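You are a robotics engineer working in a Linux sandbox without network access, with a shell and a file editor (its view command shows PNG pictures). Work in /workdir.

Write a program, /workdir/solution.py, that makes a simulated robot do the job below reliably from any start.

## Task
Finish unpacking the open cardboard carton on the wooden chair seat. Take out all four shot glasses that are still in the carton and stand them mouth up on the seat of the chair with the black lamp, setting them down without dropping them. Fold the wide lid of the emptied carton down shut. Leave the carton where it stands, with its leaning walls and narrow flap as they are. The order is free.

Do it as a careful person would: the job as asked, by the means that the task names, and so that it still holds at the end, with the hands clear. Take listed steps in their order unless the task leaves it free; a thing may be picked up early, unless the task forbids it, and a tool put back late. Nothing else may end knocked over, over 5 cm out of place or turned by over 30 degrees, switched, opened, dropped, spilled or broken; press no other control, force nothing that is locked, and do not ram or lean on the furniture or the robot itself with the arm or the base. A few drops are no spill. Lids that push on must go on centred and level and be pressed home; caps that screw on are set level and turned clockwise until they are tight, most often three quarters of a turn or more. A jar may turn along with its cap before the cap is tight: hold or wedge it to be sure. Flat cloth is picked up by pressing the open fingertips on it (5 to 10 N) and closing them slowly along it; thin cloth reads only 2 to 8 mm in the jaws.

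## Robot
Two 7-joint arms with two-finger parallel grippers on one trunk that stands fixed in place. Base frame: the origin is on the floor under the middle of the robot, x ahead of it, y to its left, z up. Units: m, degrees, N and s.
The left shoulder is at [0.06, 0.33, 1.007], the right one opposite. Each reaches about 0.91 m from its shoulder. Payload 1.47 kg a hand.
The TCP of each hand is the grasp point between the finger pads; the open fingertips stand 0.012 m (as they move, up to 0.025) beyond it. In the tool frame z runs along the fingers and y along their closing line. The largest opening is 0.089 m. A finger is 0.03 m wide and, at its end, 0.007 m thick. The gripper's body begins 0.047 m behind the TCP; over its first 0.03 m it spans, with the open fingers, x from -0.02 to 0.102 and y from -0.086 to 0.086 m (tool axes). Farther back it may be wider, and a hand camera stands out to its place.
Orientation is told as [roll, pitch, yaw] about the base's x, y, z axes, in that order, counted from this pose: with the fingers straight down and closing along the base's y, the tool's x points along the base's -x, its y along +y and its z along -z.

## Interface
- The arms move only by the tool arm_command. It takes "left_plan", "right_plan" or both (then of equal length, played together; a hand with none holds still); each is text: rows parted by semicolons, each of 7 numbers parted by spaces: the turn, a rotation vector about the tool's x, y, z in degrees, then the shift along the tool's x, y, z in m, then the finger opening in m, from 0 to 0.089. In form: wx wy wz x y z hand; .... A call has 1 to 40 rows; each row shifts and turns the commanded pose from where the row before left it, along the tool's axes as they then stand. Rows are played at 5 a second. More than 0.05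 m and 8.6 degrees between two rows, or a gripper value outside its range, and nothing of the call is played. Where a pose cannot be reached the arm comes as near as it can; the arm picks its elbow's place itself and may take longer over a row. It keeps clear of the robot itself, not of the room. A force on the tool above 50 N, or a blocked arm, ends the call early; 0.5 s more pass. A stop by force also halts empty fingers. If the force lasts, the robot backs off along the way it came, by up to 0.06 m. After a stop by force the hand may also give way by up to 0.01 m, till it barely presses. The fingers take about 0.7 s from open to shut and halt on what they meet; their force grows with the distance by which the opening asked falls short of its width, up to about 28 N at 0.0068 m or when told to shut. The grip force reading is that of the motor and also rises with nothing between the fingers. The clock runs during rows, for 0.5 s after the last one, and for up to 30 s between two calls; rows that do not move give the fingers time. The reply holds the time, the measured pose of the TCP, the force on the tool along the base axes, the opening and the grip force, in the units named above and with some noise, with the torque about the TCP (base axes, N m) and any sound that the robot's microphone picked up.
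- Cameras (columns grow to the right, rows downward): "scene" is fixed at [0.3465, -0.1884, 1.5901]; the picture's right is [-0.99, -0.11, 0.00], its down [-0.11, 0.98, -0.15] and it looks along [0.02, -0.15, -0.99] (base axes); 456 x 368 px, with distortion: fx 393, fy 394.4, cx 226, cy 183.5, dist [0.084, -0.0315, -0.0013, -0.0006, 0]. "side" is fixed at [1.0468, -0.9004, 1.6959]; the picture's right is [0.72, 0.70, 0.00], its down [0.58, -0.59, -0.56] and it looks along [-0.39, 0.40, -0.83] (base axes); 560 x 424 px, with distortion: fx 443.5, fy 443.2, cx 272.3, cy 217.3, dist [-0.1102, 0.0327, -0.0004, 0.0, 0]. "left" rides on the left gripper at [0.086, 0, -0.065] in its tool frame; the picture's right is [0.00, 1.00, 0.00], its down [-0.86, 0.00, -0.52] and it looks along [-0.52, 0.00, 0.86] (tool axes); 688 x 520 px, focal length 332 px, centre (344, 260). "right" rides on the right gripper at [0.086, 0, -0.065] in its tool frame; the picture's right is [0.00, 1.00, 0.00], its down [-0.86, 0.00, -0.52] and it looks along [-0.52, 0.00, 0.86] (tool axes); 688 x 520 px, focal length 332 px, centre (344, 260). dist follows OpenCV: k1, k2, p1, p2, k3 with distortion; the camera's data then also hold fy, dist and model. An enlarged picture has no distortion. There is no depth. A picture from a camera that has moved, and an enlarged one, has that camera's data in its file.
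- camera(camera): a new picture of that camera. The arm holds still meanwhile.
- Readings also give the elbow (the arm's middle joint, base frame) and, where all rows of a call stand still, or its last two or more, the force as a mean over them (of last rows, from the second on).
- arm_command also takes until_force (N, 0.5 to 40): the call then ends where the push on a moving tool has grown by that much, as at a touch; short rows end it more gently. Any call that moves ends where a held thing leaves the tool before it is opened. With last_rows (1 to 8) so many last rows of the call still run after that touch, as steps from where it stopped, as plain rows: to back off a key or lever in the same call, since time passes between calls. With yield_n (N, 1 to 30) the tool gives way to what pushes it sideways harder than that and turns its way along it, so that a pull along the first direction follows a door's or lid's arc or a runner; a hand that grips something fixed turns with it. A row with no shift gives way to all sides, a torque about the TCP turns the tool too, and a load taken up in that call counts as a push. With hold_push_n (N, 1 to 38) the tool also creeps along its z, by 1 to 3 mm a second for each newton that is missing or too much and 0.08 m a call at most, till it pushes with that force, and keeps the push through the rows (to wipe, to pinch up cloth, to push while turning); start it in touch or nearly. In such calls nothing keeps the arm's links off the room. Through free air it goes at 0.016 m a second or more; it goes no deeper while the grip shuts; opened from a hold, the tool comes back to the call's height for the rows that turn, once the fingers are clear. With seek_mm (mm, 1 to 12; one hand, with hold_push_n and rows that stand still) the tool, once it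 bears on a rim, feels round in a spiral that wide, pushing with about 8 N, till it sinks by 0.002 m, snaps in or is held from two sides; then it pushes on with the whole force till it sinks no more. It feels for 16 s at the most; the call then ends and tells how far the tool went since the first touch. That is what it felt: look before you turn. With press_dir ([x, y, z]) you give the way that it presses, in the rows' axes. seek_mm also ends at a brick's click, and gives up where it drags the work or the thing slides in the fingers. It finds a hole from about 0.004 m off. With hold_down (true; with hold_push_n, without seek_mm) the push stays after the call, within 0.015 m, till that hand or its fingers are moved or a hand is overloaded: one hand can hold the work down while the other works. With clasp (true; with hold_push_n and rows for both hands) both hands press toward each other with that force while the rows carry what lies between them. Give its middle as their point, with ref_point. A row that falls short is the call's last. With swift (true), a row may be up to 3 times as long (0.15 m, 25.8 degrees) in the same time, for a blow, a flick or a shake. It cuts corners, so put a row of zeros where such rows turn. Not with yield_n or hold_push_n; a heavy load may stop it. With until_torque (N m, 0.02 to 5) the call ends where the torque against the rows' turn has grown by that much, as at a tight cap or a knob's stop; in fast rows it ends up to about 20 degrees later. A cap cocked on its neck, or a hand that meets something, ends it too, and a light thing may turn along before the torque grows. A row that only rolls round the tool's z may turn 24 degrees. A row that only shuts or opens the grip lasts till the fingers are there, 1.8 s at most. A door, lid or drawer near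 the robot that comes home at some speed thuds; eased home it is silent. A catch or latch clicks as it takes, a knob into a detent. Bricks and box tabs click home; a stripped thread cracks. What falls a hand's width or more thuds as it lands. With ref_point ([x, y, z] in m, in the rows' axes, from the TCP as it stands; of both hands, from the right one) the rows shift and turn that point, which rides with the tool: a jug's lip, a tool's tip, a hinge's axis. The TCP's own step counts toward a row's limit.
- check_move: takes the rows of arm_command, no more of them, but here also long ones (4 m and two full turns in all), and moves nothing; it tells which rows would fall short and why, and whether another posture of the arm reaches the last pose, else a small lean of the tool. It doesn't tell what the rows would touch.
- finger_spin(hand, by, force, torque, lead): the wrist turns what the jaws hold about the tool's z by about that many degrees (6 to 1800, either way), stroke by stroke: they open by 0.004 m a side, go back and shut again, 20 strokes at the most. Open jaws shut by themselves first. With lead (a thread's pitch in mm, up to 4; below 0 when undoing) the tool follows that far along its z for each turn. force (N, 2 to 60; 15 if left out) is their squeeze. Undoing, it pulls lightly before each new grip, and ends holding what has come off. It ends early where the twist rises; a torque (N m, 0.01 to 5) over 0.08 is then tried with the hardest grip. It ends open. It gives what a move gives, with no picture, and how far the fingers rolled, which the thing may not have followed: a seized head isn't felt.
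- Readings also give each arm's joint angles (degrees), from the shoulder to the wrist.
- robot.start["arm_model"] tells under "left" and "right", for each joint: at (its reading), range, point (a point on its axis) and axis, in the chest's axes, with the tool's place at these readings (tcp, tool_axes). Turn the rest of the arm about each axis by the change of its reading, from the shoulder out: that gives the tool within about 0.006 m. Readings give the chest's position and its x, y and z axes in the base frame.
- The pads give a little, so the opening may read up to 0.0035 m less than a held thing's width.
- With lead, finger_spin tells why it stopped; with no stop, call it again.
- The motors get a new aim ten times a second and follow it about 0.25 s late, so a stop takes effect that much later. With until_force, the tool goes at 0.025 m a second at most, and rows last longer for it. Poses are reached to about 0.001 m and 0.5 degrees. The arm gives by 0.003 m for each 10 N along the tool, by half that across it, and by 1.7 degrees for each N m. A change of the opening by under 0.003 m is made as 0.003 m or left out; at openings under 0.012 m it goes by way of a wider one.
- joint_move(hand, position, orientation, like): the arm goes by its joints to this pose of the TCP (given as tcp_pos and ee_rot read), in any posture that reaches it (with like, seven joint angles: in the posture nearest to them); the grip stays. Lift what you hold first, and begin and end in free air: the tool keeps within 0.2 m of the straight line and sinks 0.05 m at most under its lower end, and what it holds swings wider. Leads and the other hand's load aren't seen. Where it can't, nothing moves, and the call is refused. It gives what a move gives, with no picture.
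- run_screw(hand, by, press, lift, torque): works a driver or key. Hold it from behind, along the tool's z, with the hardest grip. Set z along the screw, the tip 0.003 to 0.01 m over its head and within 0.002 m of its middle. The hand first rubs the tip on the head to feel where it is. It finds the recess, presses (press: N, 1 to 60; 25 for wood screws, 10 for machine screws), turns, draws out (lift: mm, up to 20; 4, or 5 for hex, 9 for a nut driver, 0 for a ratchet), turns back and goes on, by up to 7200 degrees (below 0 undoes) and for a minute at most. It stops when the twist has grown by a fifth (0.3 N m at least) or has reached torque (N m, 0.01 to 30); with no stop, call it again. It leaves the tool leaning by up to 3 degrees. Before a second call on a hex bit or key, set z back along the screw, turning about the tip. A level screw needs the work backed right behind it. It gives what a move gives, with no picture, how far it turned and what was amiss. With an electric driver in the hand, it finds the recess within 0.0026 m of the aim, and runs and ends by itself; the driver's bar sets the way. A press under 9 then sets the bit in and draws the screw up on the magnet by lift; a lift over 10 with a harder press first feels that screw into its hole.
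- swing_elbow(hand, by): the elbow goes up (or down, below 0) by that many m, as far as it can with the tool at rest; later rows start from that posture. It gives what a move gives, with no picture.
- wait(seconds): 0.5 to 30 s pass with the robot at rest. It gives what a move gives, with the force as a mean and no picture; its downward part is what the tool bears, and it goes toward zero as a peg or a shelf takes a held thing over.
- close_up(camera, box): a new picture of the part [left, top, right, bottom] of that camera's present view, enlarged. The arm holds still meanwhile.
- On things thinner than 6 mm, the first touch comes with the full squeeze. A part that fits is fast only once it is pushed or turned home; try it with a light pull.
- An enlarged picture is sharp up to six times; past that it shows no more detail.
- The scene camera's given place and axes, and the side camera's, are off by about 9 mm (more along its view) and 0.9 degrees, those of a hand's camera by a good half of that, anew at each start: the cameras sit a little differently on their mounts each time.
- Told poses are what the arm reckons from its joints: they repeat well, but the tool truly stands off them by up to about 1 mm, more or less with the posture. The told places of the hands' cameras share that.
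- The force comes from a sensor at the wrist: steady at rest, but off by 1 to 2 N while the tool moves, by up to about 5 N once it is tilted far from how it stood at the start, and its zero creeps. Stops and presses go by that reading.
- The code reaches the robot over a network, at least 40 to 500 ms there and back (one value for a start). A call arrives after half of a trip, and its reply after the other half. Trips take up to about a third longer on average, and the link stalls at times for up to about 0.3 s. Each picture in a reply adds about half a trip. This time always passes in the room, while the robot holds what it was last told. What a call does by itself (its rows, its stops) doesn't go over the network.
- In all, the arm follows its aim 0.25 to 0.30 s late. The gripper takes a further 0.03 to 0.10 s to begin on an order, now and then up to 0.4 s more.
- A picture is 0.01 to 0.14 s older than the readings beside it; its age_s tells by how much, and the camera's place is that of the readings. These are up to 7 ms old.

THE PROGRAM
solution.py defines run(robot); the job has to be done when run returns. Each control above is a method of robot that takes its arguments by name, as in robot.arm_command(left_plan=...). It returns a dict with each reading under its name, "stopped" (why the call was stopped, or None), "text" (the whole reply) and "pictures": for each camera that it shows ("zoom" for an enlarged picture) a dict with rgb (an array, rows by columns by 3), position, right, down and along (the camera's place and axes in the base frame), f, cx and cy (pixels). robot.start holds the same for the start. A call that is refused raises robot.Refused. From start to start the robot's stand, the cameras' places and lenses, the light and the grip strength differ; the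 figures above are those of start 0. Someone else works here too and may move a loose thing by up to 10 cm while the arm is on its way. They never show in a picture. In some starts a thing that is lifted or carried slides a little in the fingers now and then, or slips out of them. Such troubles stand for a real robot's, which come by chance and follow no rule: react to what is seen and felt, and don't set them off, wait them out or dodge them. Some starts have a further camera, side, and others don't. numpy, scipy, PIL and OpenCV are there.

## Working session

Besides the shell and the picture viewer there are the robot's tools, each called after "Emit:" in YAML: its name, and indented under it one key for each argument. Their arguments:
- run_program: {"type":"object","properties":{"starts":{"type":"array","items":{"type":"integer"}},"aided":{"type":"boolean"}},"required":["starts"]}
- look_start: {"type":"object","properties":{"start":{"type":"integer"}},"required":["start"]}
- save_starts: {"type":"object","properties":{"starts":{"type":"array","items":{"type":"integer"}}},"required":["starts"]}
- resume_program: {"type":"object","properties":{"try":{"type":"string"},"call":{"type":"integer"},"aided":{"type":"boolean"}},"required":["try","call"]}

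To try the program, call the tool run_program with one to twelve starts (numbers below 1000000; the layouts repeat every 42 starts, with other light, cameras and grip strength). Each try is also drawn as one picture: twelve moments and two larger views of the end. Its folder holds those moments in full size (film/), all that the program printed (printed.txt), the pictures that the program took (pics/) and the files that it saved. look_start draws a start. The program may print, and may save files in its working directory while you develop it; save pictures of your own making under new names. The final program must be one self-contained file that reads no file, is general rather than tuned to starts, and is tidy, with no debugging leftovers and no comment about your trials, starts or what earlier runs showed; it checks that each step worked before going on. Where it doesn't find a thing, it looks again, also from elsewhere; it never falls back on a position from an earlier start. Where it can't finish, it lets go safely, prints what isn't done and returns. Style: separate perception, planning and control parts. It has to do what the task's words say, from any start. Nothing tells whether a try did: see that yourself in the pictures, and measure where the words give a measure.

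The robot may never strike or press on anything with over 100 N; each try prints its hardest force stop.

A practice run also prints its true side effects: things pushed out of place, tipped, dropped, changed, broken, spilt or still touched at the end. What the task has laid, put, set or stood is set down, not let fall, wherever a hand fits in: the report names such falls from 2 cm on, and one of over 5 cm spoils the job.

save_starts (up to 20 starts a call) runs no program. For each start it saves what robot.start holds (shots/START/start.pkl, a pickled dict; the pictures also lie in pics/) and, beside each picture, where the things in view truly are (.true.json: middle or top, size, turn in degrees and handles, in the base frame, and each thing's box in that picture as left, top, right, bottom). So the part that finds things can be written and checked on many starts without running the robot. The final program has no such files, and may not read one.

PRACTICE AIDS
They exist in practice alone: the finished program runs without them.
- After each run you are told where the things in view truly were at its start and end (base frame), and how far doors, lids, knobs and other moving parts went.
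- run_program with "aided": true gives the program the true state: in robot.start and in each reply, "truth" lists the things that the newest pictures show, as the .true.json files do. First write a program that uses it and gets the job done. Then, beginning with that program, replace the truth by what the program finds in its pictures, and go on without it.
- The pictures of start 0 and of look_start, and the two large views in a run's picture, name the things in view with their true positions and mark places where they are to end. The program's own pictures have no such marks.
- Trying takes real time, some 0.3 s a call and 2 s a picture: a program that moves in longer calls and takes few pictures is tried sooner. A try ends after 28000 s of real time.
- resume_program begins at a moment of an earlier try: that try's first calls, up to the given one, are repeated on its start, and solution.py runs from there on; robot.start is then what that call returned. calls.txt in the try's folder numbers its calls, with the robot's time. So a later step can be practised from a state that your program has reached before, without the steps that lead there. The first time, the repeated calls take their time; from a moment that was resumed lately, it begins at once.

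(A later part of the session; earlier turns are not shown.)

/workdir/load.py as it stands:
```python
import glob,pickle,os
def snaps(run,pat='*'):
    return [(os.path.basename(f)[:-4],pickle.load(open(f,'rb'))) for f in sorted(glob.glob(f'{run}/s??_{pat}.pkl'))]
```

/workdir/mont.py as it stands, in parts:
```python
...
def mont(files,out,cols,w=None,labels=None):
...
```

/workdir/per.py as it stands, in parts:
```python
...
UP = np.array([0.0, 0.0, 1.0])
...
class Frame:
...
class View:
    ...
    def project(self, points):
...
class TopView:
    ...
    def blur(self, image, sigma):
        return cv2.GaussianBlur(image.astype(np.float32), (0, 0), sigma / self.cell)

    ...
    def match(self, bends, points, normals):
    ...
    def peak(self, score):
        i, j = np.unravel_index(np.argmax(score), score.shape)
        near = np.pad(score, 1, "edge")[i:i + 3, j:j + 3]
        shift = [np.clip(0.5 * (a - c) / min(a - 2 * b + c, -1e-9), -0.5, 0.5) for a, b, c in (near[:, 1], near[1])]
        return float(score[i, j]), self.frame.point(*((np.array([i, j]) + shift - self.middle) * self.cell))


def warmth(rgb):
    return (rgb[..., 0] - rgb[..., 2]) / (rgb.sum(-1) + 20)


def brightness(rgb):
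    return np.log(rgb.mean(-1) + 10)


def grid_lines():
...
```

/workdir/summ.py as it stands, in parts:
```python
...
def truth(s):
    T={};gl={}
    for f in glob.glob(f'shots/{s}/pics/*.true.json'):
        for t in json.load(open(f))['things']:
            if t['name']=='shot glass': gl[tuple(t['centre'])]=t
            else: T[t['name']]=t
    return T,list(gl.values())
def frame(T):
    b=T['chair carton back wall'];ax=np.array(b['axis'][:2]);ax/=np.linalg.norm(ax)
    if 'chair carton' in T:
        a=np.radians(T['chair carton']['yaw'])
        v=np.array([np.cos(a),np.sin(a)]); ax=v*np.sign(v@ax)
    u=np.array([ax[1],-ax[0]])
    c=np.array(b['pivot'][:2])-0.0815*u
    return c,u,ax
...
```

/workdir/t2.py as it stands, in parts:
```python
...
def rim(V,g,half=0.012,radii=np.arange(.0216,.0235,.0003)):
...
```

```bash
cd /workdir && cat > t3.py <<'EOF'
from per import *
from load import *
exec(open('t2.py').read().split('OUT={}')[0])
M=pickle.load(open('mounts.pkl','rb'))
ALL={}
for s in (0,2,3,4,5,6,7,8):
    S=snaps(f'runs/010_start{s}');obs=[]
    for k,(n,d) in enumerate(S):
        if n[4:] not in ('cal','above','moved','placed','row'):continue
        V=View(d);Vc=View(d,M[s][:6])
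        for t in d['truth']:
            if t['name']!='shot glass':continue
            g=np.array(t['centre'])+0.032*UP
            x,y=Vc.project(g)
            if not(50<x<640 and 45<y<300):continue
            a,p,r=rim(Vc,g,0.005,np.array([.0219,.0222,.0225]))
            if a>0.6: obs.append((n,d,g,Vc.axes.T@(p-Vc.position),a))
    ALL[s]=obs
    def res(x):
        out=[]
        for n,d,g,ray,a in obs:
            V=View(d,x[:6]);dr=V.axes@ray;p=V.position+dr*(g[2]+x[6]-V.position[2])/dr[2]
            out+=list((p[:2]-g[:2])/0.0005)
        return np.array(out)
    r=least_squares(res,np.zeros(7),loss='soft_l1',x_scale=0.001);x=r.x
    print(s,len(obs),x[:3]*1000,np.degrees(x[3:6]),'dz',round(x[6]*1000,1),'rms',np.sqrt(np.mean(r.fun**2))*0.5,'| BA',M[s][:3]*1000,np.degrees(M[s][3:6]))
    E=r.fun.reshape(-1,2)*0.5;by={}
    for o,e in zip(obs,E): by.setdefault(o[0][1:5],[]).append(e)
    print('   ',' '.join(f'{k}{np.mean(v,0).round(1)}' for k,v in by.items()))
EOF
time python t3.py
```

```text
0 39 [ 1.8  -0.63  0.01] [-0.01 -0.07  0.  ] dz 0.5 rms 0.8330199433200791 | BA [-0.81 -1.38  0.73] [-0.03  0.17  0.1 ]
    01_c[-0.3  0.5] 02_c[-1.5 -1. ] 03_c[-2.6 -0.1] 04_c[ 0.2 -0. ] 05_c[-0.2  0.4] 07_a[-0.2  0.2] 08_m[-0.1 -0. ] 10_p[-0.   0.6] 11_a[-0.  -0.1] 12_m[-0.3  0.2] 14_p[0.1 0.1] 15_a[0.3 0.1] 16_m[0.2 0. ] 18_p[-0.4  0.3] 19_a[-0.3 -0.4] 20_m[-0.3  0.4] 22_p[ 0.2 -0.3] 23_r[-1.  -0.4]
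2 39 [-1.63  0.62  7.01] [0.22 0.39 0.94] dz 0.8 rms 0.6710454306282782 | BA [-3.06 -0.5   7.74] [0.24 0.66 0.4 ]
    01_c[-0.5  0.1] 02_c[-0.6 -0.6] 03_c[-1.5 -0.1] 04_c[0.2 0.2] 05_c[-0.4  0.6] 07_a[0.3 0. ] 08_m[-0.4  0.2] 10_p[-0.8  0.5] 11_a[-0.3 -0. ] 12_m[-0.4  0.1] 14_p[0.1 0.4] 15_a[ 0.2 -0.1] 16_m[-0.2 -0.4] 18_p[ 0.4 -0.2] 19_a[-0.2 -0.4] 20_m[0.  0.2] 22_p[0.2 0.4] 23_r[0.3 0.7]
3 39 [ 3.83 -0.02  4.32] [-0.37  0.61  0.22] dz 1.1 rms 0.9814318168885761 | BA [2.39 0.61 3.5 ] [-0.43  0.72  0.  ]
    01_c[-0.8  0.1] 02_c[-0.4 -2. ] 03_c[-2.  -2.1] 04_c[-0.5  0. ] 05_c[-0.4 -0.3] 07_a[-0.2  0. ] 08_m[0.  0.3] 10_p[0.1 1.7] 11_a[-0.1 -0.1] 12_m[ 0.3 -0.1] 14_p[-0.6  0.4] 15_a[-0.1 -0.1] 16_m[-0.2 -0.4] 18_p[0.1 0.4] 19_a[-0.1 -0.3] 20_m[-0.   0.5] 22_p[0.3 0.3] 23_r[0.1 0.5]
4 39 [3.22 1.74 3.35] [0.33 0.27 0.01] dz 1.5 rms 0.6496619358310893 | BA [1.58 0.73 3.72] [0.27 0.44 0.11]
    01_c[-0.6  0.3] 02_c[-0.5 -1. ] 03_c[-1.2 -0.8] 04_c[0.2 0.2] 05_c[-0.8  0.4] 07_a[-0.2 -0.2] 08_m[ 0.1 -0. ] 10_p[-1.1  0.1] 11_a[-0.1 -0.1] 12_m[-0.4  0.4] 14_p[ 0.2 -0.2] 15_a[-0.1  0.2] 16_m[0. 0.] 18_p[-0.3 -0. ] 19_a[0.1 0.1] 20_m[-0.2 -0.3] 22_p[-0.  -0.2] 23_r[0.1 0.7]
5 37 [-5.52 -3.53  4.43] [0.75 0.64 0.2 ] dz 0.9 rms 0.49598464217157123 | BA [-5.4  -3.66  3.7 ] [0.68 0.4  0.66]
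    01_c[-0.1  0.1] 02_c[-0.1 -0.7] 03_c[-0.2 -1. ] 04_c[0.2 0.2] 05_c[-0.5 -0. ] 07_a[-0.2  0.3] 08_m[0.5 0.3] 10_p[-0.  -0.2] 11_a[-0.5  0.1] 12_m[-0.3  0.4] 14_p[0.2 0.4] 15_a[ 0. -0.] 16_m[-0.  -0.5] 18_p[-0.1 -0.2] 19_a[ 0.  -0.5] 20_m[-0.6 -0.1] 22_p[ 0.7 -0.3] 23_r[-0.7 -0.4]
6 40 [-1.02 -0.52  1.93] [0.24 0.18 0.01] dz 0.5 rms 0.7197518008444003 | BA [-2.2   0.52  2.78] [0.25 0.33 0.18]
    01_c[-0.9 -0.2] 02_c[ 0.2 -1.2] 03_c[-0.7 -2. ] 04_c[-0.2  0. ] 05_c[-0.4 -0.2] 07_a[-0.5  0. ] 08_m[-0.1  0.1] 10_p[-0.1 -0. ] 11_a[-0.1 -0.1] 12_m[ 0.  -0.2] 14_p[-0.4  0.6] 15_a[-0.1 -0.2] 16_m[-0.1  0.1] 18_p[0.8 0.3] 19_a[ 0.1 -0.4] 20_m[ 0.1 -0.2] 22_p[-0.3  0.2] 23_r[0.5 0.5]
7 36 [-2.55 -7.38  2.53] [ 0.47 -0.28 -0.62] dz -1.6 rms 1.2441863697709084 | BA [-4.45 -5.27  2.74] [ 0.52  0.25 -0.17]
    01_c[ 0.5 -1.4] 02_c[2.3 0.6] 03_c[ 3.8 -0.5] 04_c[0. 0.] 05_c[ 0.5 -0.1] 07_a[ 0.5 -0.7] 08_m[ 0.3 -0.6] 10_p[-0.4 -1.2] 11_a[ 0.  -0.3] 12_m[ 0.  -0.1] 14_p[-0.5 -0.7] 15_a[0.3 0.2] 16_m[0.2 0.5] 18_p[-1.  -0.4] 19_a[0.3 0. ] 20_m[0.2 1. ] 22_p[-0.4 -0.7] 23_r[-1.5 -1.4]
8 39 [ 1.77  1.08 -1.91] [0.14 0.67 0.45] dz 0.7 rms 0.7251271420331292 | BA [ 0.8  -0.44 -0.05] [0.08 0.81 0.15]
    01_c[-0.1  0.6] 02_c[-0.7 -0.2] 03_c[-1.9  0.6] 04_c[0.5 0.6] 05_c[-0.1  0.5] 07_a[-0. -0.] 08_m[-0.  0.] 10_p[-0.6 -0.5] 11_a[-0.4  0.6] 12_m[-0.1  0.1] 14_p[ 0.7 -0.2] 15_a[-0.1  0.3] 16_m[0.2 0.1] 18_p[-0.2 -0. ] 19_a[-0.4 -0.7] 20_m[0. 0.] 22_p[-0.1  0.2] 23_r[0.2 0.8]
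real	0m7.887s
user	0m7.449s
sys	0m0.222s
```

```bash
cd /workdir && python -c "
from load import *;from mont import *
ims=[];L=[]
for s in (0,3,5):
  S=snaps(f'runs/010_start{s}')
  for k in (7,10,24):
    n,d=S[k]
    ims.append(np.clip(255*(d['rgb'][270:520,170:520,::-1]/255.)**0.55,0,255).astype('u1'));L.append(f'{s} {n[1:]}')
mont(ims,'view/a.png',3,w=640,labels=L)
"
```

```text
(no output)
```

View /workdir/view/a.png

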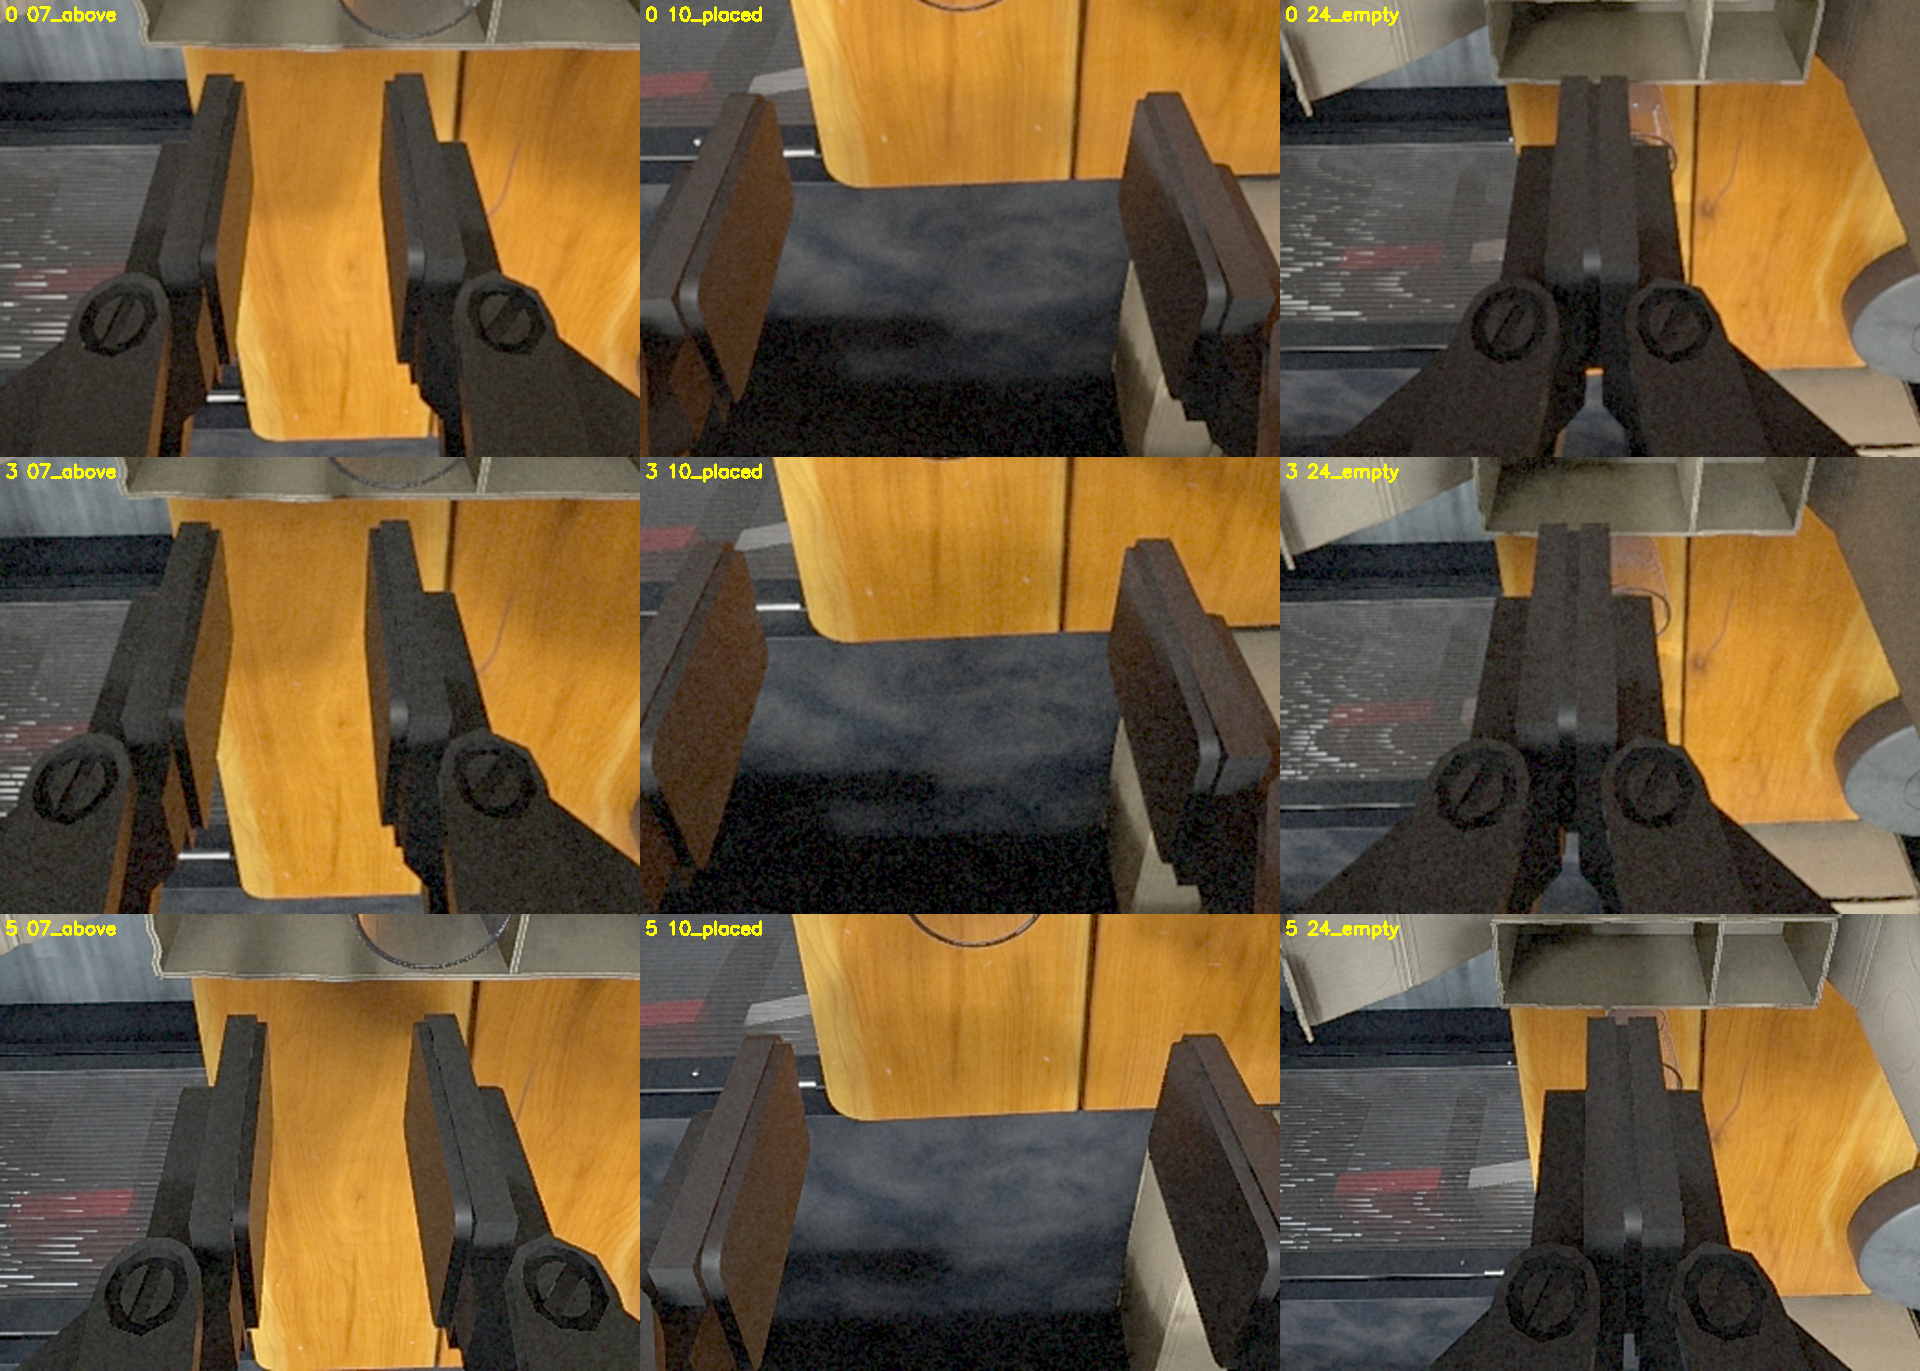

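```bash
cd /workdir && cat > t4.py <<'EOF'
from per import *
from load import *;from mont import *
M=pickle.load(open('mounts.pkl','rb'))
ims=[]
for s in (0,2,3,4,5,6,7,8):
    S=snaps(f'runs/010_start{s}')
    mx=np.max([d['rgb'].astype('f4').mean(-1) for n,d in S[1:7]],0)
    d=S[5][1];V=View(d,M[s][:6])
    for sg,x0 in ((-1,150),(1,440)):
        im=cv2.cvtColor(np.clip(255*(mx[310:400,x0:x0+100]/200.)**0.7,0,255).astype('u1'),cv2.COLOR_GRAY2BGR)
        im=cv2.resize(im,None,fx=4.5,fy=4.5,interpolation=cv2.INTER_CUBIC)
        for P in [(0.015,.0445,.012),(0.015,.0515,.012),(0.015,.0515,0),(0.015,.0445,0),(0.015,.0515,-0.01),(0,.0445,.012),(-.015,.0445,.012)]:
            x,y=V.project(d['tcp']+d['R']@(np.array(P)*[1,sg,1]))
            cv2.circle(im,(int((x+.5-x0)*4.5),int((y+.5-310)*4.5)),2,(0,0,255),-1)
        ims.append(im)
mont(ims,'view/a.png',4)
EOF
time python t4.py
```

```text
real	0m0.752s
user	0m0.816s
sys	0m0.112s
```

View /workdir/view/a.png

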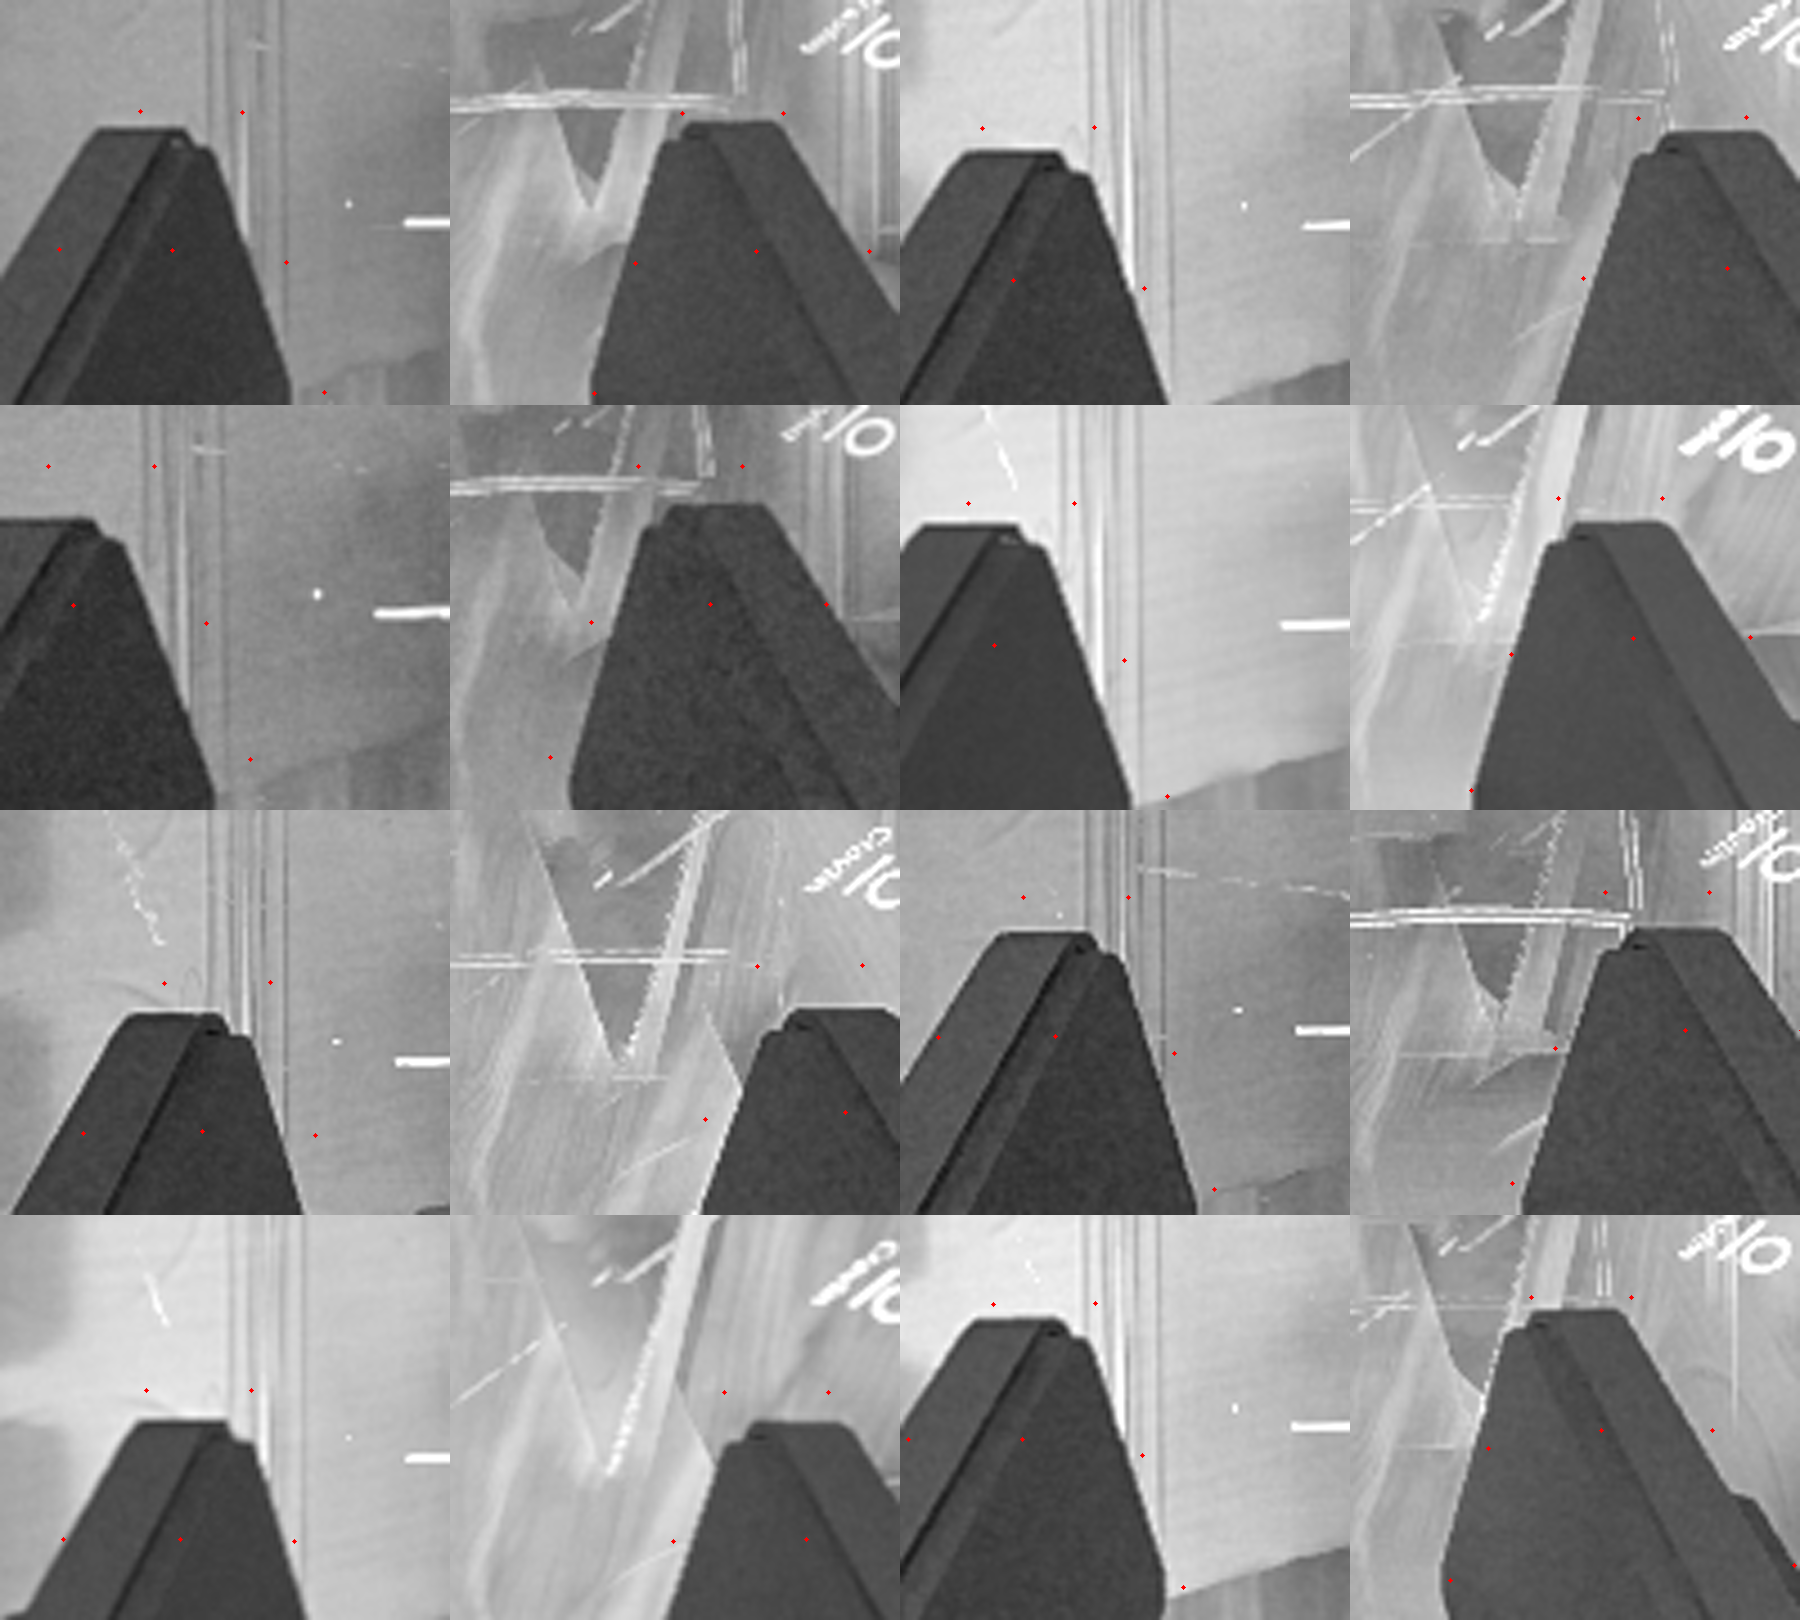

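```bash
cd /workdir && cat > t5.py <<'EOF'
from per import *
from load import *
exec(open('t2.py').read().split('OUT={}')[0])
def fingertip(bright,guess,zoom=4):
    left,top=np.round(guess).astype(int)-(45,35)
    window=cv2.resize(bright[top:top+70,left:left+90],None,fx=zoom,fy=zoom,interpolation=cv2.INTER_LINEAR)
    low,high=np.percentile(window,(5,70))
    count,labels,stats,_=cv2.connectedComponentsWithStats((window<(low+high)/2).astype(np.uint8))
    finger=labels==1+np.argmax(stats[1:,cv2.CC_STAT_AREA])
    row=np.argmax(finger.sum(1)>10*zoom)
    columns=np.flatnonzero(finger[row+2*zoom])
    return np.array([left+(columns.mean()+0.5)/zoom-0.5,top+row/zoom-0.5]),len(columns)/zoom
M=pickle.load(open('mounts.pkl','rb'))
DATA={}
for s in (0,2,3,4,5,6,7,8):
    S=snaps(f'runs/010_start{s}');obs=[]
    mx=np.max([d['rgb'].astype('f4').mean(-1) for n,d in S[1:7]],0)
    d=S[5][1];V=View(d)
    tips=[fingertip(mx,V.project(d['tcp']+d['R']@np.array([.014,sg*.05,.012]))) for sg in (-1,1)]
    print(s,tips,d['w'],[ (d['R'].T@(d['position']-d['tcp'])*1000).round(2) for n,d in S[1:4]],d['R'].T@View(d).axes[:,2])
    for k,(n,d) in enumerate(S):
        if n[4:] not in ('cal','above','moved','placed','row'):continue
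        V=View(d);Vc=View(d,M[s][:6])
        for t in d['truth']:
            if t['name']!='shot glass':continue
            g=np.array(t['centre'])+0.032*UP
            x,y=Vc.project(g)
            if not(50<x<640 and 45<y<300):continue
            a,p,r=rim(Vc,g,0.005,np.array([.0219,.0222,.0225]))
            if a>0.6: obs.append((k,n[4:],{q:d[q] for q in d if q not in('rgb','truth')},g,Vc.axes.T@(p-Vc.position),a))
    DATA[s]=(obs,[t[0] for t in tips])
pickle.dump(DATA,open('obs.pkl','wb'))
EOF
time python t5.py
```

```text
0 [(array([180.75, 338.  ]), 22.5), (array([502.38, 336.25]), 23.75)] 0.0888 [array([ 86.48,  -0.14, -65.3 ]), array([ 86.2 ,  -0.63, -66.  ]), array([ 85.79,  -0.12, -65.3 ])] [-0.52 -0.    0.86]
2 [(array([174.38, 342.75]), 23.75), (array([520.62, 338.5 ]), 25.25)] 0.089 [array([ 86.43,  -0.34, -65.1 ]), array([ 86.36,  -0.74, -65.3 ]), array([ 85.95,  -0.37, -65.4 ])] [-0.52  0.    0.85]
3 [(array([159.12, 334.75]), 24.75), (array([499., 331.]), 24.0)] 0.0887 [array([ 85.71,  -0.3 , -66.1 ]), array([ 86.44,  -0.26, -65.35]), array([ 86.58,   0.2 , -65.15])] [-0.52 -0.    0.85]
4 [(array([164.62, 336.  ]), 23.75), (array([499.75, 335.5 ]), 24.0)] 0.0888 [array([ 86.85,  -0.17, -65.3 ]), array([ 86.17,  -0.81, -65.35]), array([ 85.28,  -0.47, -65.  ])] [-0.52 -0.    0.86]
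5 [(array([148.25, 293.5 ]), 23.5), (array([526.75, 353.5 ]), 25.0)] 0.0889 [array([ 86.45,   0.41, -65.2 ]), array([ 86.15,   0.  , -65.05]), array([ 86.46,  -0.23, -65.25])] [-0.52 -0.    0.85]
6 [(array([181.62, 336.75]), 23.25), (array([512.5, 335.5]), 23.5)] 0.0888 [array([ 85.79,   0.16, -65.2 ]), array([ 86.62,   0.06, -65.25]), array([ 86.79,   0.52, -65.06])] [-0.52  0.    0.85]
7 [(array([148.38, 293.5 ]), 27.75), (array([485.34, 293.5 ]), 18.5)] 0.0889 [array([ 85.55,   0.13, -65.15]), array([ 87.04,   0.08, -65.1 ]), array([ 86.26,  -0.28, -65.45])] [-0.52  0.    0.86]
8 [(array([175.75, 332.5 ]), 22.5), (array([490.38, 330.25]), 21.75)] 0.0888 [array([ 86.56,  -0.79, -64.3 ]), array([ 86.42,   0.15, -65.55]), array([ 86.83,  -0.49, -65.45])] [-0.52 -0.    0.86]
real	0m6.302s
user	0m6.351s
sys	0m0.114s
```

```bash
cd /workdir && python - <<'EOF'
s=open('t5.py').read()
s=s.replace("""    low,high=np.percentile(window,(5,70))
""","""    low,high=np.percentile(window,(15,50))
""").replace("(window<(low+high)/2)","(window<np.sqrt(low*high))").replace("d['rgb'].astype('f4').mean(-1)","d['rgb'].astype('f4').max(-1)")
s=s.replace("print(s,tips,d['w'],[ (d['R'].T@(d['position']-d['tcp'])*1000).round(2) for n,d in S[1:4]],d['R'].T@View(d).axes[:,2])","print(s,tips)")
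s=s.replace("    row=np","    print(low,high,np.percentile(window[finger],(50,95)),np.percentile(window[~finger],(5,20)))\n    row=np")
open('t5.py','w').write(s)
EOF
python t5.py
```

```text
40.09375 111.96875 [35.78 45.25] [ 97.23 106.14]
39.75 146.9140625 [37.33 49.08] [ 93.14 129.23]
0 [(array([180.75, 338.  ]), 22.5), (array([502.25, 337.  ]), 22.5)]
116.625 146.828125 [ 40.77 124.73] [121.78 137.12]
45.296875 156.46875 [41.22 50.15] [ 95.09 122.67]
2 [(array([174.25, 342.5 ]), 24.5), (array([520.75, 339.  ]), 24.5)]
39.375 104.75 [30.25 41.05] [86.28 96.36]
35.59375 123.96875 [32.92 42.88] [ 82.09 112.92]
3 [(array([159.25, 334.75]), 24.5), (array([498.88, 332.  ]), 24.75)]
39.5 157.875 [38.25 44.37] [137.34 151.34]
43.625 218.28125 [41.62 81.1 ] [115.95 197.03]
4 [(array([164.62, 336.25]), 23.75), (array([499.5, 336. ]), 24.0)]
96.875 122.671875 [ 95.56 106.27] [ 90.   115.33]
109.87265624999998 184.796875 [117.27 137.03] [ 35.88 168.95]
5 [(array([148.25, 293.5 ]), 23.5), (array([477.62, 294.5 ]), 40.25)]
45.515625 116.0625 [33.97 46.06] [ 95.53 108.5 ]
41.40390624999998 129.140625 [36.94 43.49] [ 89.5  113.48]
6 [(array([181.62, 336.75]), 23.25), (array([512.5, 336. ]), 23.5)]
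119.625 155.359375 [120.62 131.64] [115.11 149.23]
129.46875 218.90625 [114.42 162.45] [127.91 205.  ]
7 [(array([150.12, 293.5 ]), 31.25), (array([476.59, 293.5 ]), 38.25)]
43.75 154.953125 [36.7  47.24] [124.39 142.5 ]
44.875 174.6328125 [42.  52.7] [ 96.59 129.  ]
8 [(array([175.5 , 332.75]), 22.5), (array([490.25, 330.75]), 21.0)]
```

```bash
cd /workdir && python - <<'EOF'
s=open('t5.py').read()
s=s.replace("(15,50)","(8,65)").replace("bright[top:top+70,left:left+90]","bright[top:top+100,left:left+120]").replace("-(45,35)","-(60,30)")
open('t5.py','w').write(s)
EOF
python t5.py
cat > t6.py <<'EOF'
from per import *
import pickle
np.set_printoptions(suppress=True,precision=2,linewidth=200)
DATA=pickle.load(open('obs.pkl','rb'));keys=list(DATA)
CAM=np.array([0.086,0,-0.065]);a=np.arctan2(0.5178,0.8555)
d=DATA[0][0][0][2]
A=np.mean([o[2]['R'].T@View(o[2]).axes for s in keys for o in DATA[s][0]],0);print(A.round(4).tolist(),np.mean([o[2]['R'].T@(o[2]['position']-o[2]['tcp']) for s in keys for o in DATA[s][0]],0)*1000)
TOOL=dict(position=CAM,right=A[:,0],down=A[:,1],along=A[:,2],f=d['f'],cx=d['cx'],cy=d['cy'])
def hit(d,m,ray,z,tilt):
    V=View(d,m);W=Rotation.from_rotvec([*tilt,0]).as_matrix()
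    pos=d['tcp']+W@(V.position-d['tcp']);dr=W@V.axes@ray
    return pos+dr*(z-pos[2])/dr[2]
def res(x):
    out=[]
    for i,s in enumerate(keys):
        y=x[3+11*i:14+11*i];obs,tips=DATA[s]
        for k,n,d,g,ray,a in obs:
            out+=list((hit(d,y[:6],ray,g[2]+y[8],y[9:11])[:2]-g[:2]-y[6:8])/(0.0005 if n in('above','moved') else 0.001))
        V=View(TOOL,y[:6])
        for sg,t in zip((-1,1),tips): out+=list((np.array(V.project(x[:3]*[1,sg,1]))-t)/0.5)
        out+=list(y[:3]/0.004)+list(y[3:6]/0.008)+list(y[6:9]/0.0006)+list(y[9:11]/0.003)
    return np.array(out)
x0=np.r_[0.0135,0.05,0.012,np.zeros(11*len(keys))]
r=least_squares(res,x0,x_scale=0.001,loss='soft_l1');x=r.x
print(x[:3]*1000,np.sqrt(np.mean(r.fun**2)))
for i,s in enumerate(keys):
    y=x[3+11*i:14+11*i];print(s,y[:3]*1000,np.degrees(y[3:6]),y[6:9]*1000,np.degrees(y[9:11]))
pickle.dump(x,open('joint.pkl','wb'))
EOF
time python t6.py
```

```text
32.75 108.42734375000009 [34.98 42.08] [85.88 97.88]
34.625 160.09375 [37.11 66.22] [ 88.78 134.47]
0 [(array([180.88, 338.25]), 22.25), (array([502.25, 337.  ]), 22.5)]
30.71875 143.53125 [32.55 44.33] [ 98.09 123.02]
39.125 171.546875 [41.34 46.67] [105.84 145.76]
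2 [(array([174.25, 343.25]), 23.5), (array([520.75, 339.  ]), 24.5)]
27.96875 101.484375 [29.8  40.47] [77.53 87.25]
29.921875 131.640625 [32.66 53.61] [ 77.55 114.34]
3 [(array([159.12, 335.  ]), 24.25), (array([499., 332.]), 24.5)]
36.25 155.25 [38.05 41.22] [115.95 137.33]
38.71875 221.296875 [40.55 68.45] [104.27 184.68]
4 [(array([164.62, 336.25]), 23.25), (array([499.5, 336. ]), 24.0)]
31.53125 119.421875 [31.67 39.83] [74.75 97.14]
32.265625 200.921875 [32.81 38.3 ] [104.75 159.68]
5 [(array([188.12, 354.75]), 22.75), (array([526.75, 354.  ]), 24.5)]
30.859375 112.3125 [32.78 45.92] [82.36 96.09]
34.046875 143.96875 [36.5 43.3] [ 92.   120.53]
6 [(array([181.75, 336.75]), 23.0), (array([512.5, 336. ]), 23.5)]
38.328125 152.0 [38.25 47.97] [ 88.2  118.14]
37.109375 227.25 [37.25 73.39] [106.52 195.86]
7 [(array([189.75, 355.25]), 21.5), (array([517.38, 356.  ]), 23.25)]
35.0 151.671875 [36.78 46.95] [101.42 128.73]
39.921875 179.984375 [42.88 78.09] [ 94.73 124.91]
8 [(array([175.62, 332.75]), 22.25), (array([490.25, 330.75]), 21.0)]
[[0.0005, -0.8557, -0.5175], [1.0, 0.0004, 0.0002], [0.0, -0.5175, 0.8557]] [ 86.35  -0.03 -65.28]
[16.2  47.74  8.33] 0.6015117498037378
0 [ 0.93 -1.57  0.4 ] [-0.11 -0.16  0.19] [-0.91  0.55 -0.04] [ 0.03 -0.15]
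2 [-1.31 -0.47  7.42] [0.15 0.23 0.73] [-0.5   0.35  0.15] [ 0.02 -0.12]
3 [3.08 0.44 5.69] [-0.33  0.51  0.33] [-0.72 -0.85  0.34] [-0.   -0.24]
4 [2.81 0.23 4.22] [0.17 0.21 0.03] [-0.75  0.08  0.26] [ 0.07 -0.07]
5 [-4.68 -3.8   5.04] [0.72 0.36 0.09] [0.2  0.22 0.31] [ 0.19 -0.19]
6 [-1.37 -0.08  2.96] [0.21 0.15 0.1 ] [-0.34 -0.83  0.11] [ 0.04 -0.14]
7 [-3.05 -5.52  1.95] [ 0.42 -0.01 -0.19] [ 1.09 -0.79 -0.28] [0.14 0.28]
8 [ 2.28  0.09 -1.85] [0.12 0.48 0.33] [-0.51  0.6   0.26] [-0.04 -0.12]
real	0m10.651s
user	0m12.368s
sys	0m0.060s
```

```bash
cd /workdir && cat > t7.py <<'EOF'
exec(open('t6.py').read().split('def res(x)')[0])
def res(x):
    out=[]
    for i,s in enumerate(keys):
        y=x[3+11*i:14+11*i];obs,tips=DATA[s]
        for k,n,d,g,ray,a in obs:
            out+=list((hit(d,y[:6],ray,g[2]+y[8],y[9:11])[:2]-g[:2]-y[6:8])/(0.0005 if n in('above','moved') else 0.001))
        V=View(TOOL,y[:6])
        for sg,t in zip((-1,1),tips): out+=list((np.array(V.project(x[:3]*[1,sg,1]))-t)/0.5)
        out+=list(y[:3]/0.004)+list(y[3:6]/0.008)+list(y[6:9]/0.0006)+list(y[9:11]/0.003)
    return np.r_[out,(x[2]-0.012)/1e-5]
r=least_squares(res,np.r_[0.0135,0.05,0.012,np.zeros(11*len(keys))],x_scale=0.001,loss='soft_l1');X=r.x
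print(X[:3]*1000,np.sqrt(np.mean(r.fun**2)))
TIP=X[:3]
for views,usetilt,tipw in (((1,2,3,4,5),0,.5),((1,2,3,4,5),1,.5),((1,2,3,4,5),0,1.5),((1,4,5),0,.5),((1,2,4),0,.5),((1,3,4),0,.5),((2,4,5),0,.5),((1,2,4,5),0,.5),((4,5),0,.5),((1,4),0,.5)):
  T=[]
  for i,s in enumerate(keys):
    obs,tips=DATA[s];y=X[3+11*i:14+11*i]
    cal=[o for o in obs if o[0] in views];G=sorted({tuple(o[3]) for o in cal})
    def f(x):
        out=[]
        for k,n,d,g,ray,a in cal:
            j=G.index(tuple(g));out+=list((hit(d,x[:6],ray,x[6],x[7:9]*usetilt)[:2]-x[9+2*j:11+2*j])/0.0007)
        V=View(TOOL,x[:6])
        for sg,t in zip((-1,1),tips): out+=list((np.array(V.project(TIP*[1,sg,1]))-t)/tipw)
        return np.r_[out,x[:3]/0.004,x[3:6]/0.007,x[7:9]/0.003]
    x=least_squares(f,np.r_[np.zeros(6),0.516,0,0,np.array(G)[:,:2].ravel()],x_scale=0.001,loss='soft_l1').x
    E=[d['R'].T@(hit(d,x[:6],ray,x[6],x[7:9]*usetilt)-g) for k,n,d,g,ray,a in obs if n in('above','moved') and np.linalg.norm((g-d['tcp'])[:2])<0.04]
    T.append(np.mean(E,0)*1000)
  T=np.array(T);print(views,usetilt,tipw,'rms',np.sqrt((T**2).mean(0)),'max',abs(T).max(0),'mean',T.mean(0))
EOF
time python t7.py
```

```text
[[0.0005, -0.8557, -0.5175], [1.0, 0.0004, 0.0002], [0.0, -0.5175, 0.8557]] [ 86.35  -0.03 -65.28]
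[12.59 50.23 12.  ] 0.603260869988503
(1, 2, 3, 4, 5) 0 0.5 rms [0.88 0.57 0.86] max [2.06 1.04 1.5 ] mean [-0.16 -0.4  -0.06]
(1, 2, 3, 4, 5) 1 0.5 rms [0.82 0.49 0.84] max [1.96 0.93 1.45] mean [-0.17 -0.3  -0.06]
(1, 2, 3, 4, 5) 0 1.5 rms [0.91 0.64 0.86] max [2.11 1.2  1.49] mean [-0.18 -0.46 -0.03]
(1, 4, 5) 0 0.5 rms [0.71 0.48 0.83] max [1.76 0.84 1.36] mean [-0.18 -0.34  0.  ]
(1, 2, 4) 0 0.5 rms [0.91 0.55 0.91] max [1.32 0.97 1.89] mean [ 0.14 -0.38 -0.67]
(1, 3, 4) 0 0.5 rms [0.91 0.56 0.93] max [1.69 1.   1.89] mean [ 0.06 -0.39 -0.46]
(2, 4, 5) 0 0.5 rms [0.77 0.61 0.85] max [1.87 1.07 1.38] mean [-0.15 -0.46 -0.14]
(1, 2, 4, 5) 0 0.5 rms [0.85 0.56 0.88] max [2.1  1.02 1.53] mean [-0.22 -0.39 -0.  ]
(4, 5) 0 0.5 rms [0.91 0.58 0.84] max [2.37 0.92 1.21] mean [-0.32 -0.46 -0.01]
(1, 4) 0 0.5 rms [0.8  0.49 1.26] max [1.61 0.83 1.89] mean [ 0.07 -0.36 -0.66]
real	0m19.410s
user	0m21.368s
sys	0m0.081s
```

```bash
cd /workdir && cat >> per.py <<'EOF'


def cardboard(rgb):
    warm = warmth(rgb)
    return (warm > -0.02) & (warm < 0.25)


def match_carton(view, around, half, turns, cell, sigma):
    top = TopView(view, around, np.add(half, 0.14), cell)
    plain = top.blur(cardboard(top.rgb), 0.004)
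    bends = [-part * plain for part in top.bends(brightness(top.rgb), sigma, 0.03)]
    inside = (np.abs(top.u) <= np.broadcast_to(half, 2)[0]) & (np.abs(top.v) <= np.broadcast_to(half, 2)[1])
    points, normals = grid_lines()
    found = []
    for turn in turns:
        axes = Frame(np.zeros(3), turn).axes[:2, :2]
        score, centre = top.peak(np.where(inside, top.match(bends, points @ axes.T, normals @ axes.T), -1))
        found.append((score, Frame(centre, around.yaw + turn)))
    return found
EOF
cat > t8.py <<'EOF'
from per import *
from load import *;from summ import *
import time
for s in range(0,30):
    st=pickle.load(open(f'shots/{s}/start.pkl','rb'))
    T,g=truth(s)
    try:c,u,v=frame(T)
    except: continue
    yaw=np.degrees(np.arctan2(u[1],u[0]));o=[]
    for cam in ('scene','side'):
        if cam not in st['pictures']:continue
        t=time.time()
        F=match_carton(View(st['pictures'][cam]),Frame([0.5,0,0.515]),(0.35,0.65),np.arange(-90,270,3.),0.003,0.003)
        sc=np.array([f[0] for f in F]);a,f=F[np.argmax(sc)]
        dy=np.array([(x[1].yaw-yaw+180)%360-180 for x in F])
        o.append(f"{cam} {a:.2f} d {np.linalg.norm(f.origin[:2]-c)*1000:.0f} yaw {(f.yaw-yaw+180)%360-180:.0f} true {sc[abs(dy)<6].max():.2f} flip {sc[abs(dy)>170].max():.2f} other {sc[(abs(dy)>12)&(abs(dy)<168)].max():.2f} t {time.time()-t:.1f}")
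    print(s,' | '.join(o),flush=True)
EOF
time python t8.py
```

```text
0 scene 0.55 d 1 yaw 1 true 0.55 flip 0.43 other 0.35 t 2.3 | side 0.45 d 13 yaw 1 true 0.45 flip 0.40 other 0.34 t 2.4
1 scene 0.57 d 8 yaw 1 true 0.57 flip 0.51 other 0.37 t 2.4 | side 0.58 d 6 yaw -2 true 0.58 flip 0.50 other 0.45 t 2.3
2 scene 0.39 d 26 yaw 91 true 0.37 flip 0.35 other 0.39 t 2.4 | side 0.73 d 4 yaw 1 true 0.73 flip 0.56 other 0.37 t 2.5
3 scene 0.53 d 62 yaw -179 true 0.51 flip 0.53 other 0.34 t 2.6 | side 0.48 d 67 yaw 1 true 0.48 flip 0.42 other 0.38 t 2.5
4 scene 0.69 d 7 yaw 1 true 0.69 flip 0.60 other 0.46 t 2.5 | side 0.57 d 9 yaw 1 true 0.57 flip 0.51 other 0.41 t 2.5
5 scene 0.60 d 8 yaw 1 true 0.60 flip 0.53 other 0.41 t 2.5 | side 0.56 d 3 yaw 1 true 0.56 flip 0.52 other 0.43 t 2.6
6 scene 0.62 d 13 yaw -2 true 0.62 flip 0.58 other 0.42 t 2.6 | side 0.65 d 13 yaw 1 true 0.65 flip 0.55 other 0.39 t 2.6
7 scene 0.45 d 22 yaw 1 true 0.45 flip 0.43 other 0.39 t 2.5 | side 0.70 d 3 yaw 1 true 0.70 flip 0.59 other 0.40 t 2.5
8 scene 0.54 d 21 yaw -2 true 0.54 flip 0.48 other 0.36 t 2.4 | side 0.66 d 14 yaw 1 true 0.66 flip 0.57 other 0.39 t 2.4
9 scene 0.50 d 12 yaw 1 true 0.50 flip 0.47 other 0.31 t 2.4 | side 0.67 d 0 yaw 1 true 0.67 flip 0.53 other 0.43 t 2.3
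10 scene 0.62 d 6 yaw 1 true 0.62 flip 0.50 other 0.47 t 2.4 | side 0.48 d 683 yaw -86 true 0.47 flip 0.45 other 0.48 t 2.4
11 scene 0.56 d 7 yaw -2 true 0.56 flip 0.51 other 0.35 t 2.4 | side 0.63 d 6 yaw 1 true 0.63 flip 0.52 other 0.33 t 2.4
12 scene 0.59 d 13 yaw 1 true 0.59 flip 0.55 other 0.40 t 2.3 | side 0.44 d 58 yaw 178 true 0.43 flip 0.44 other 0.36 t 2.4
13 scene 0.52 d 47 yaw -179 true 0.48 flip 0.52 other 0.32 t 2.3 | side 0.57 d 4 yaw 1 true 0.57 flip 0.43 other 0.36 t 2.4
14 scene 0.43 d 22 yaw 1 true 0.43 flip 0.42 other 0.31 t 2.4 | side 0.38 d 67 yaw 178 true 0.37 flip 0.38 other 0.34 t 2.4
15 scene 0.55 d 10 yaw -2 true 0.55 flip 0.45 other 0.34 t 2.4 | side 0.61 d 6 yaw 1 true 0.61 flip 0.45 other 0.40 t 2.5
16 scene 0.64 d 20 yaw 1 true 0.64 flip 0.56 other 0.40 t 2.4 | side 0.61 d 13 yaw 1 true 0.61 flip 0.48 other 0.44 t 2.5
17 scene 0.55 d 20 yaw 1 true 0.55 flip 0.53 other 0.39 t 2.5 | side 0.47 d 5 yaw 1 true 0.47 flip 0.46 other 0.38 t 2.6
18 scene 0.56 d 11 yaw 1 true 0.56 flip 0.47 other 0.33 t 2.5 | side 0.47 d 5 yaw -2 true 0.47 flip 0.46 other 0.31 t 2.5
19 scene 0.48 d 31 yaw -2 true 0.48 flip 0.46 other 0.37 t 2.5 | side 0.64 d 13 yaw 1 true 0.64 flip 0.58 other 0.48 t 2.6
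20 scene 0.43 d 61 yaw -179 true 0.40 flip 0.43 other 0.37 t 2.4 | side 0.61 d 16 yaw 1 true 0.61 flip 0.57 other 0.40 t 2.4
21 scene 0.44 d 43 yaw -179 true 0.42 flip 0.44 other 0.33 t 2.4 | side 0.60 d 6 yaw 1 true 0.60 flip 0.52 other 0.41 t 2.3
22 scene 0.50 d 16 yaw 1 true 0.50 flip 0.47 other 0.41 t 2.3 | side 0.63 d 11 yaw 1 true 0.63 flip 0.54 other 0.35 t 2.3
23 scene 0.59 d 8 yaw 1 true 0.59 flip 0.56 other 0.41 t 2.3 | side 0.70 d 4 yaw 1 true 0.70 flip 0.55 other 0.38 t 2.2
24 scene 0.57 d 17 yaw 1 true 0.57 flip 0.57 other 0.36 t 2.2 | side 0.57 d 11 yaw 1 true 0.57 flip 0.51 other 0.45 t 2.2
25 scene 0.66 d 20 yaw 1 true 0.66 flip 0.52 other 0.40 t 2.2 | side 0.61 d 6 yaw -2 true 0.61 flip 0.51 other 0.43 t 2.2
26 scene 0.68 d 3 yaw 1 true 0.68 flip 0.60 other 0.43 t 2.2 | side 0.58 d 9 yaw 1 true 0.58 flip 0.52 other 0.34 t 2.2
27 scene 0.58 d 2 yaw -2 true 0.58 flip 0.48 other 0.40 t 2.2 | side 0.64 d 7 yaw 1 true 0.64 flip 0.57 other 0.45 t 2.2
29 scene 0.57 d 14 yaw 1 true 0.57 flip 0.56 other 0.42 t 2.3 | side 0.68 d 8 yaw 1 true 0.68 flip 0.50 other 0.37 t 2.2
real	2m19.599s
user	2m19.478s
sys	0m0.340s
```

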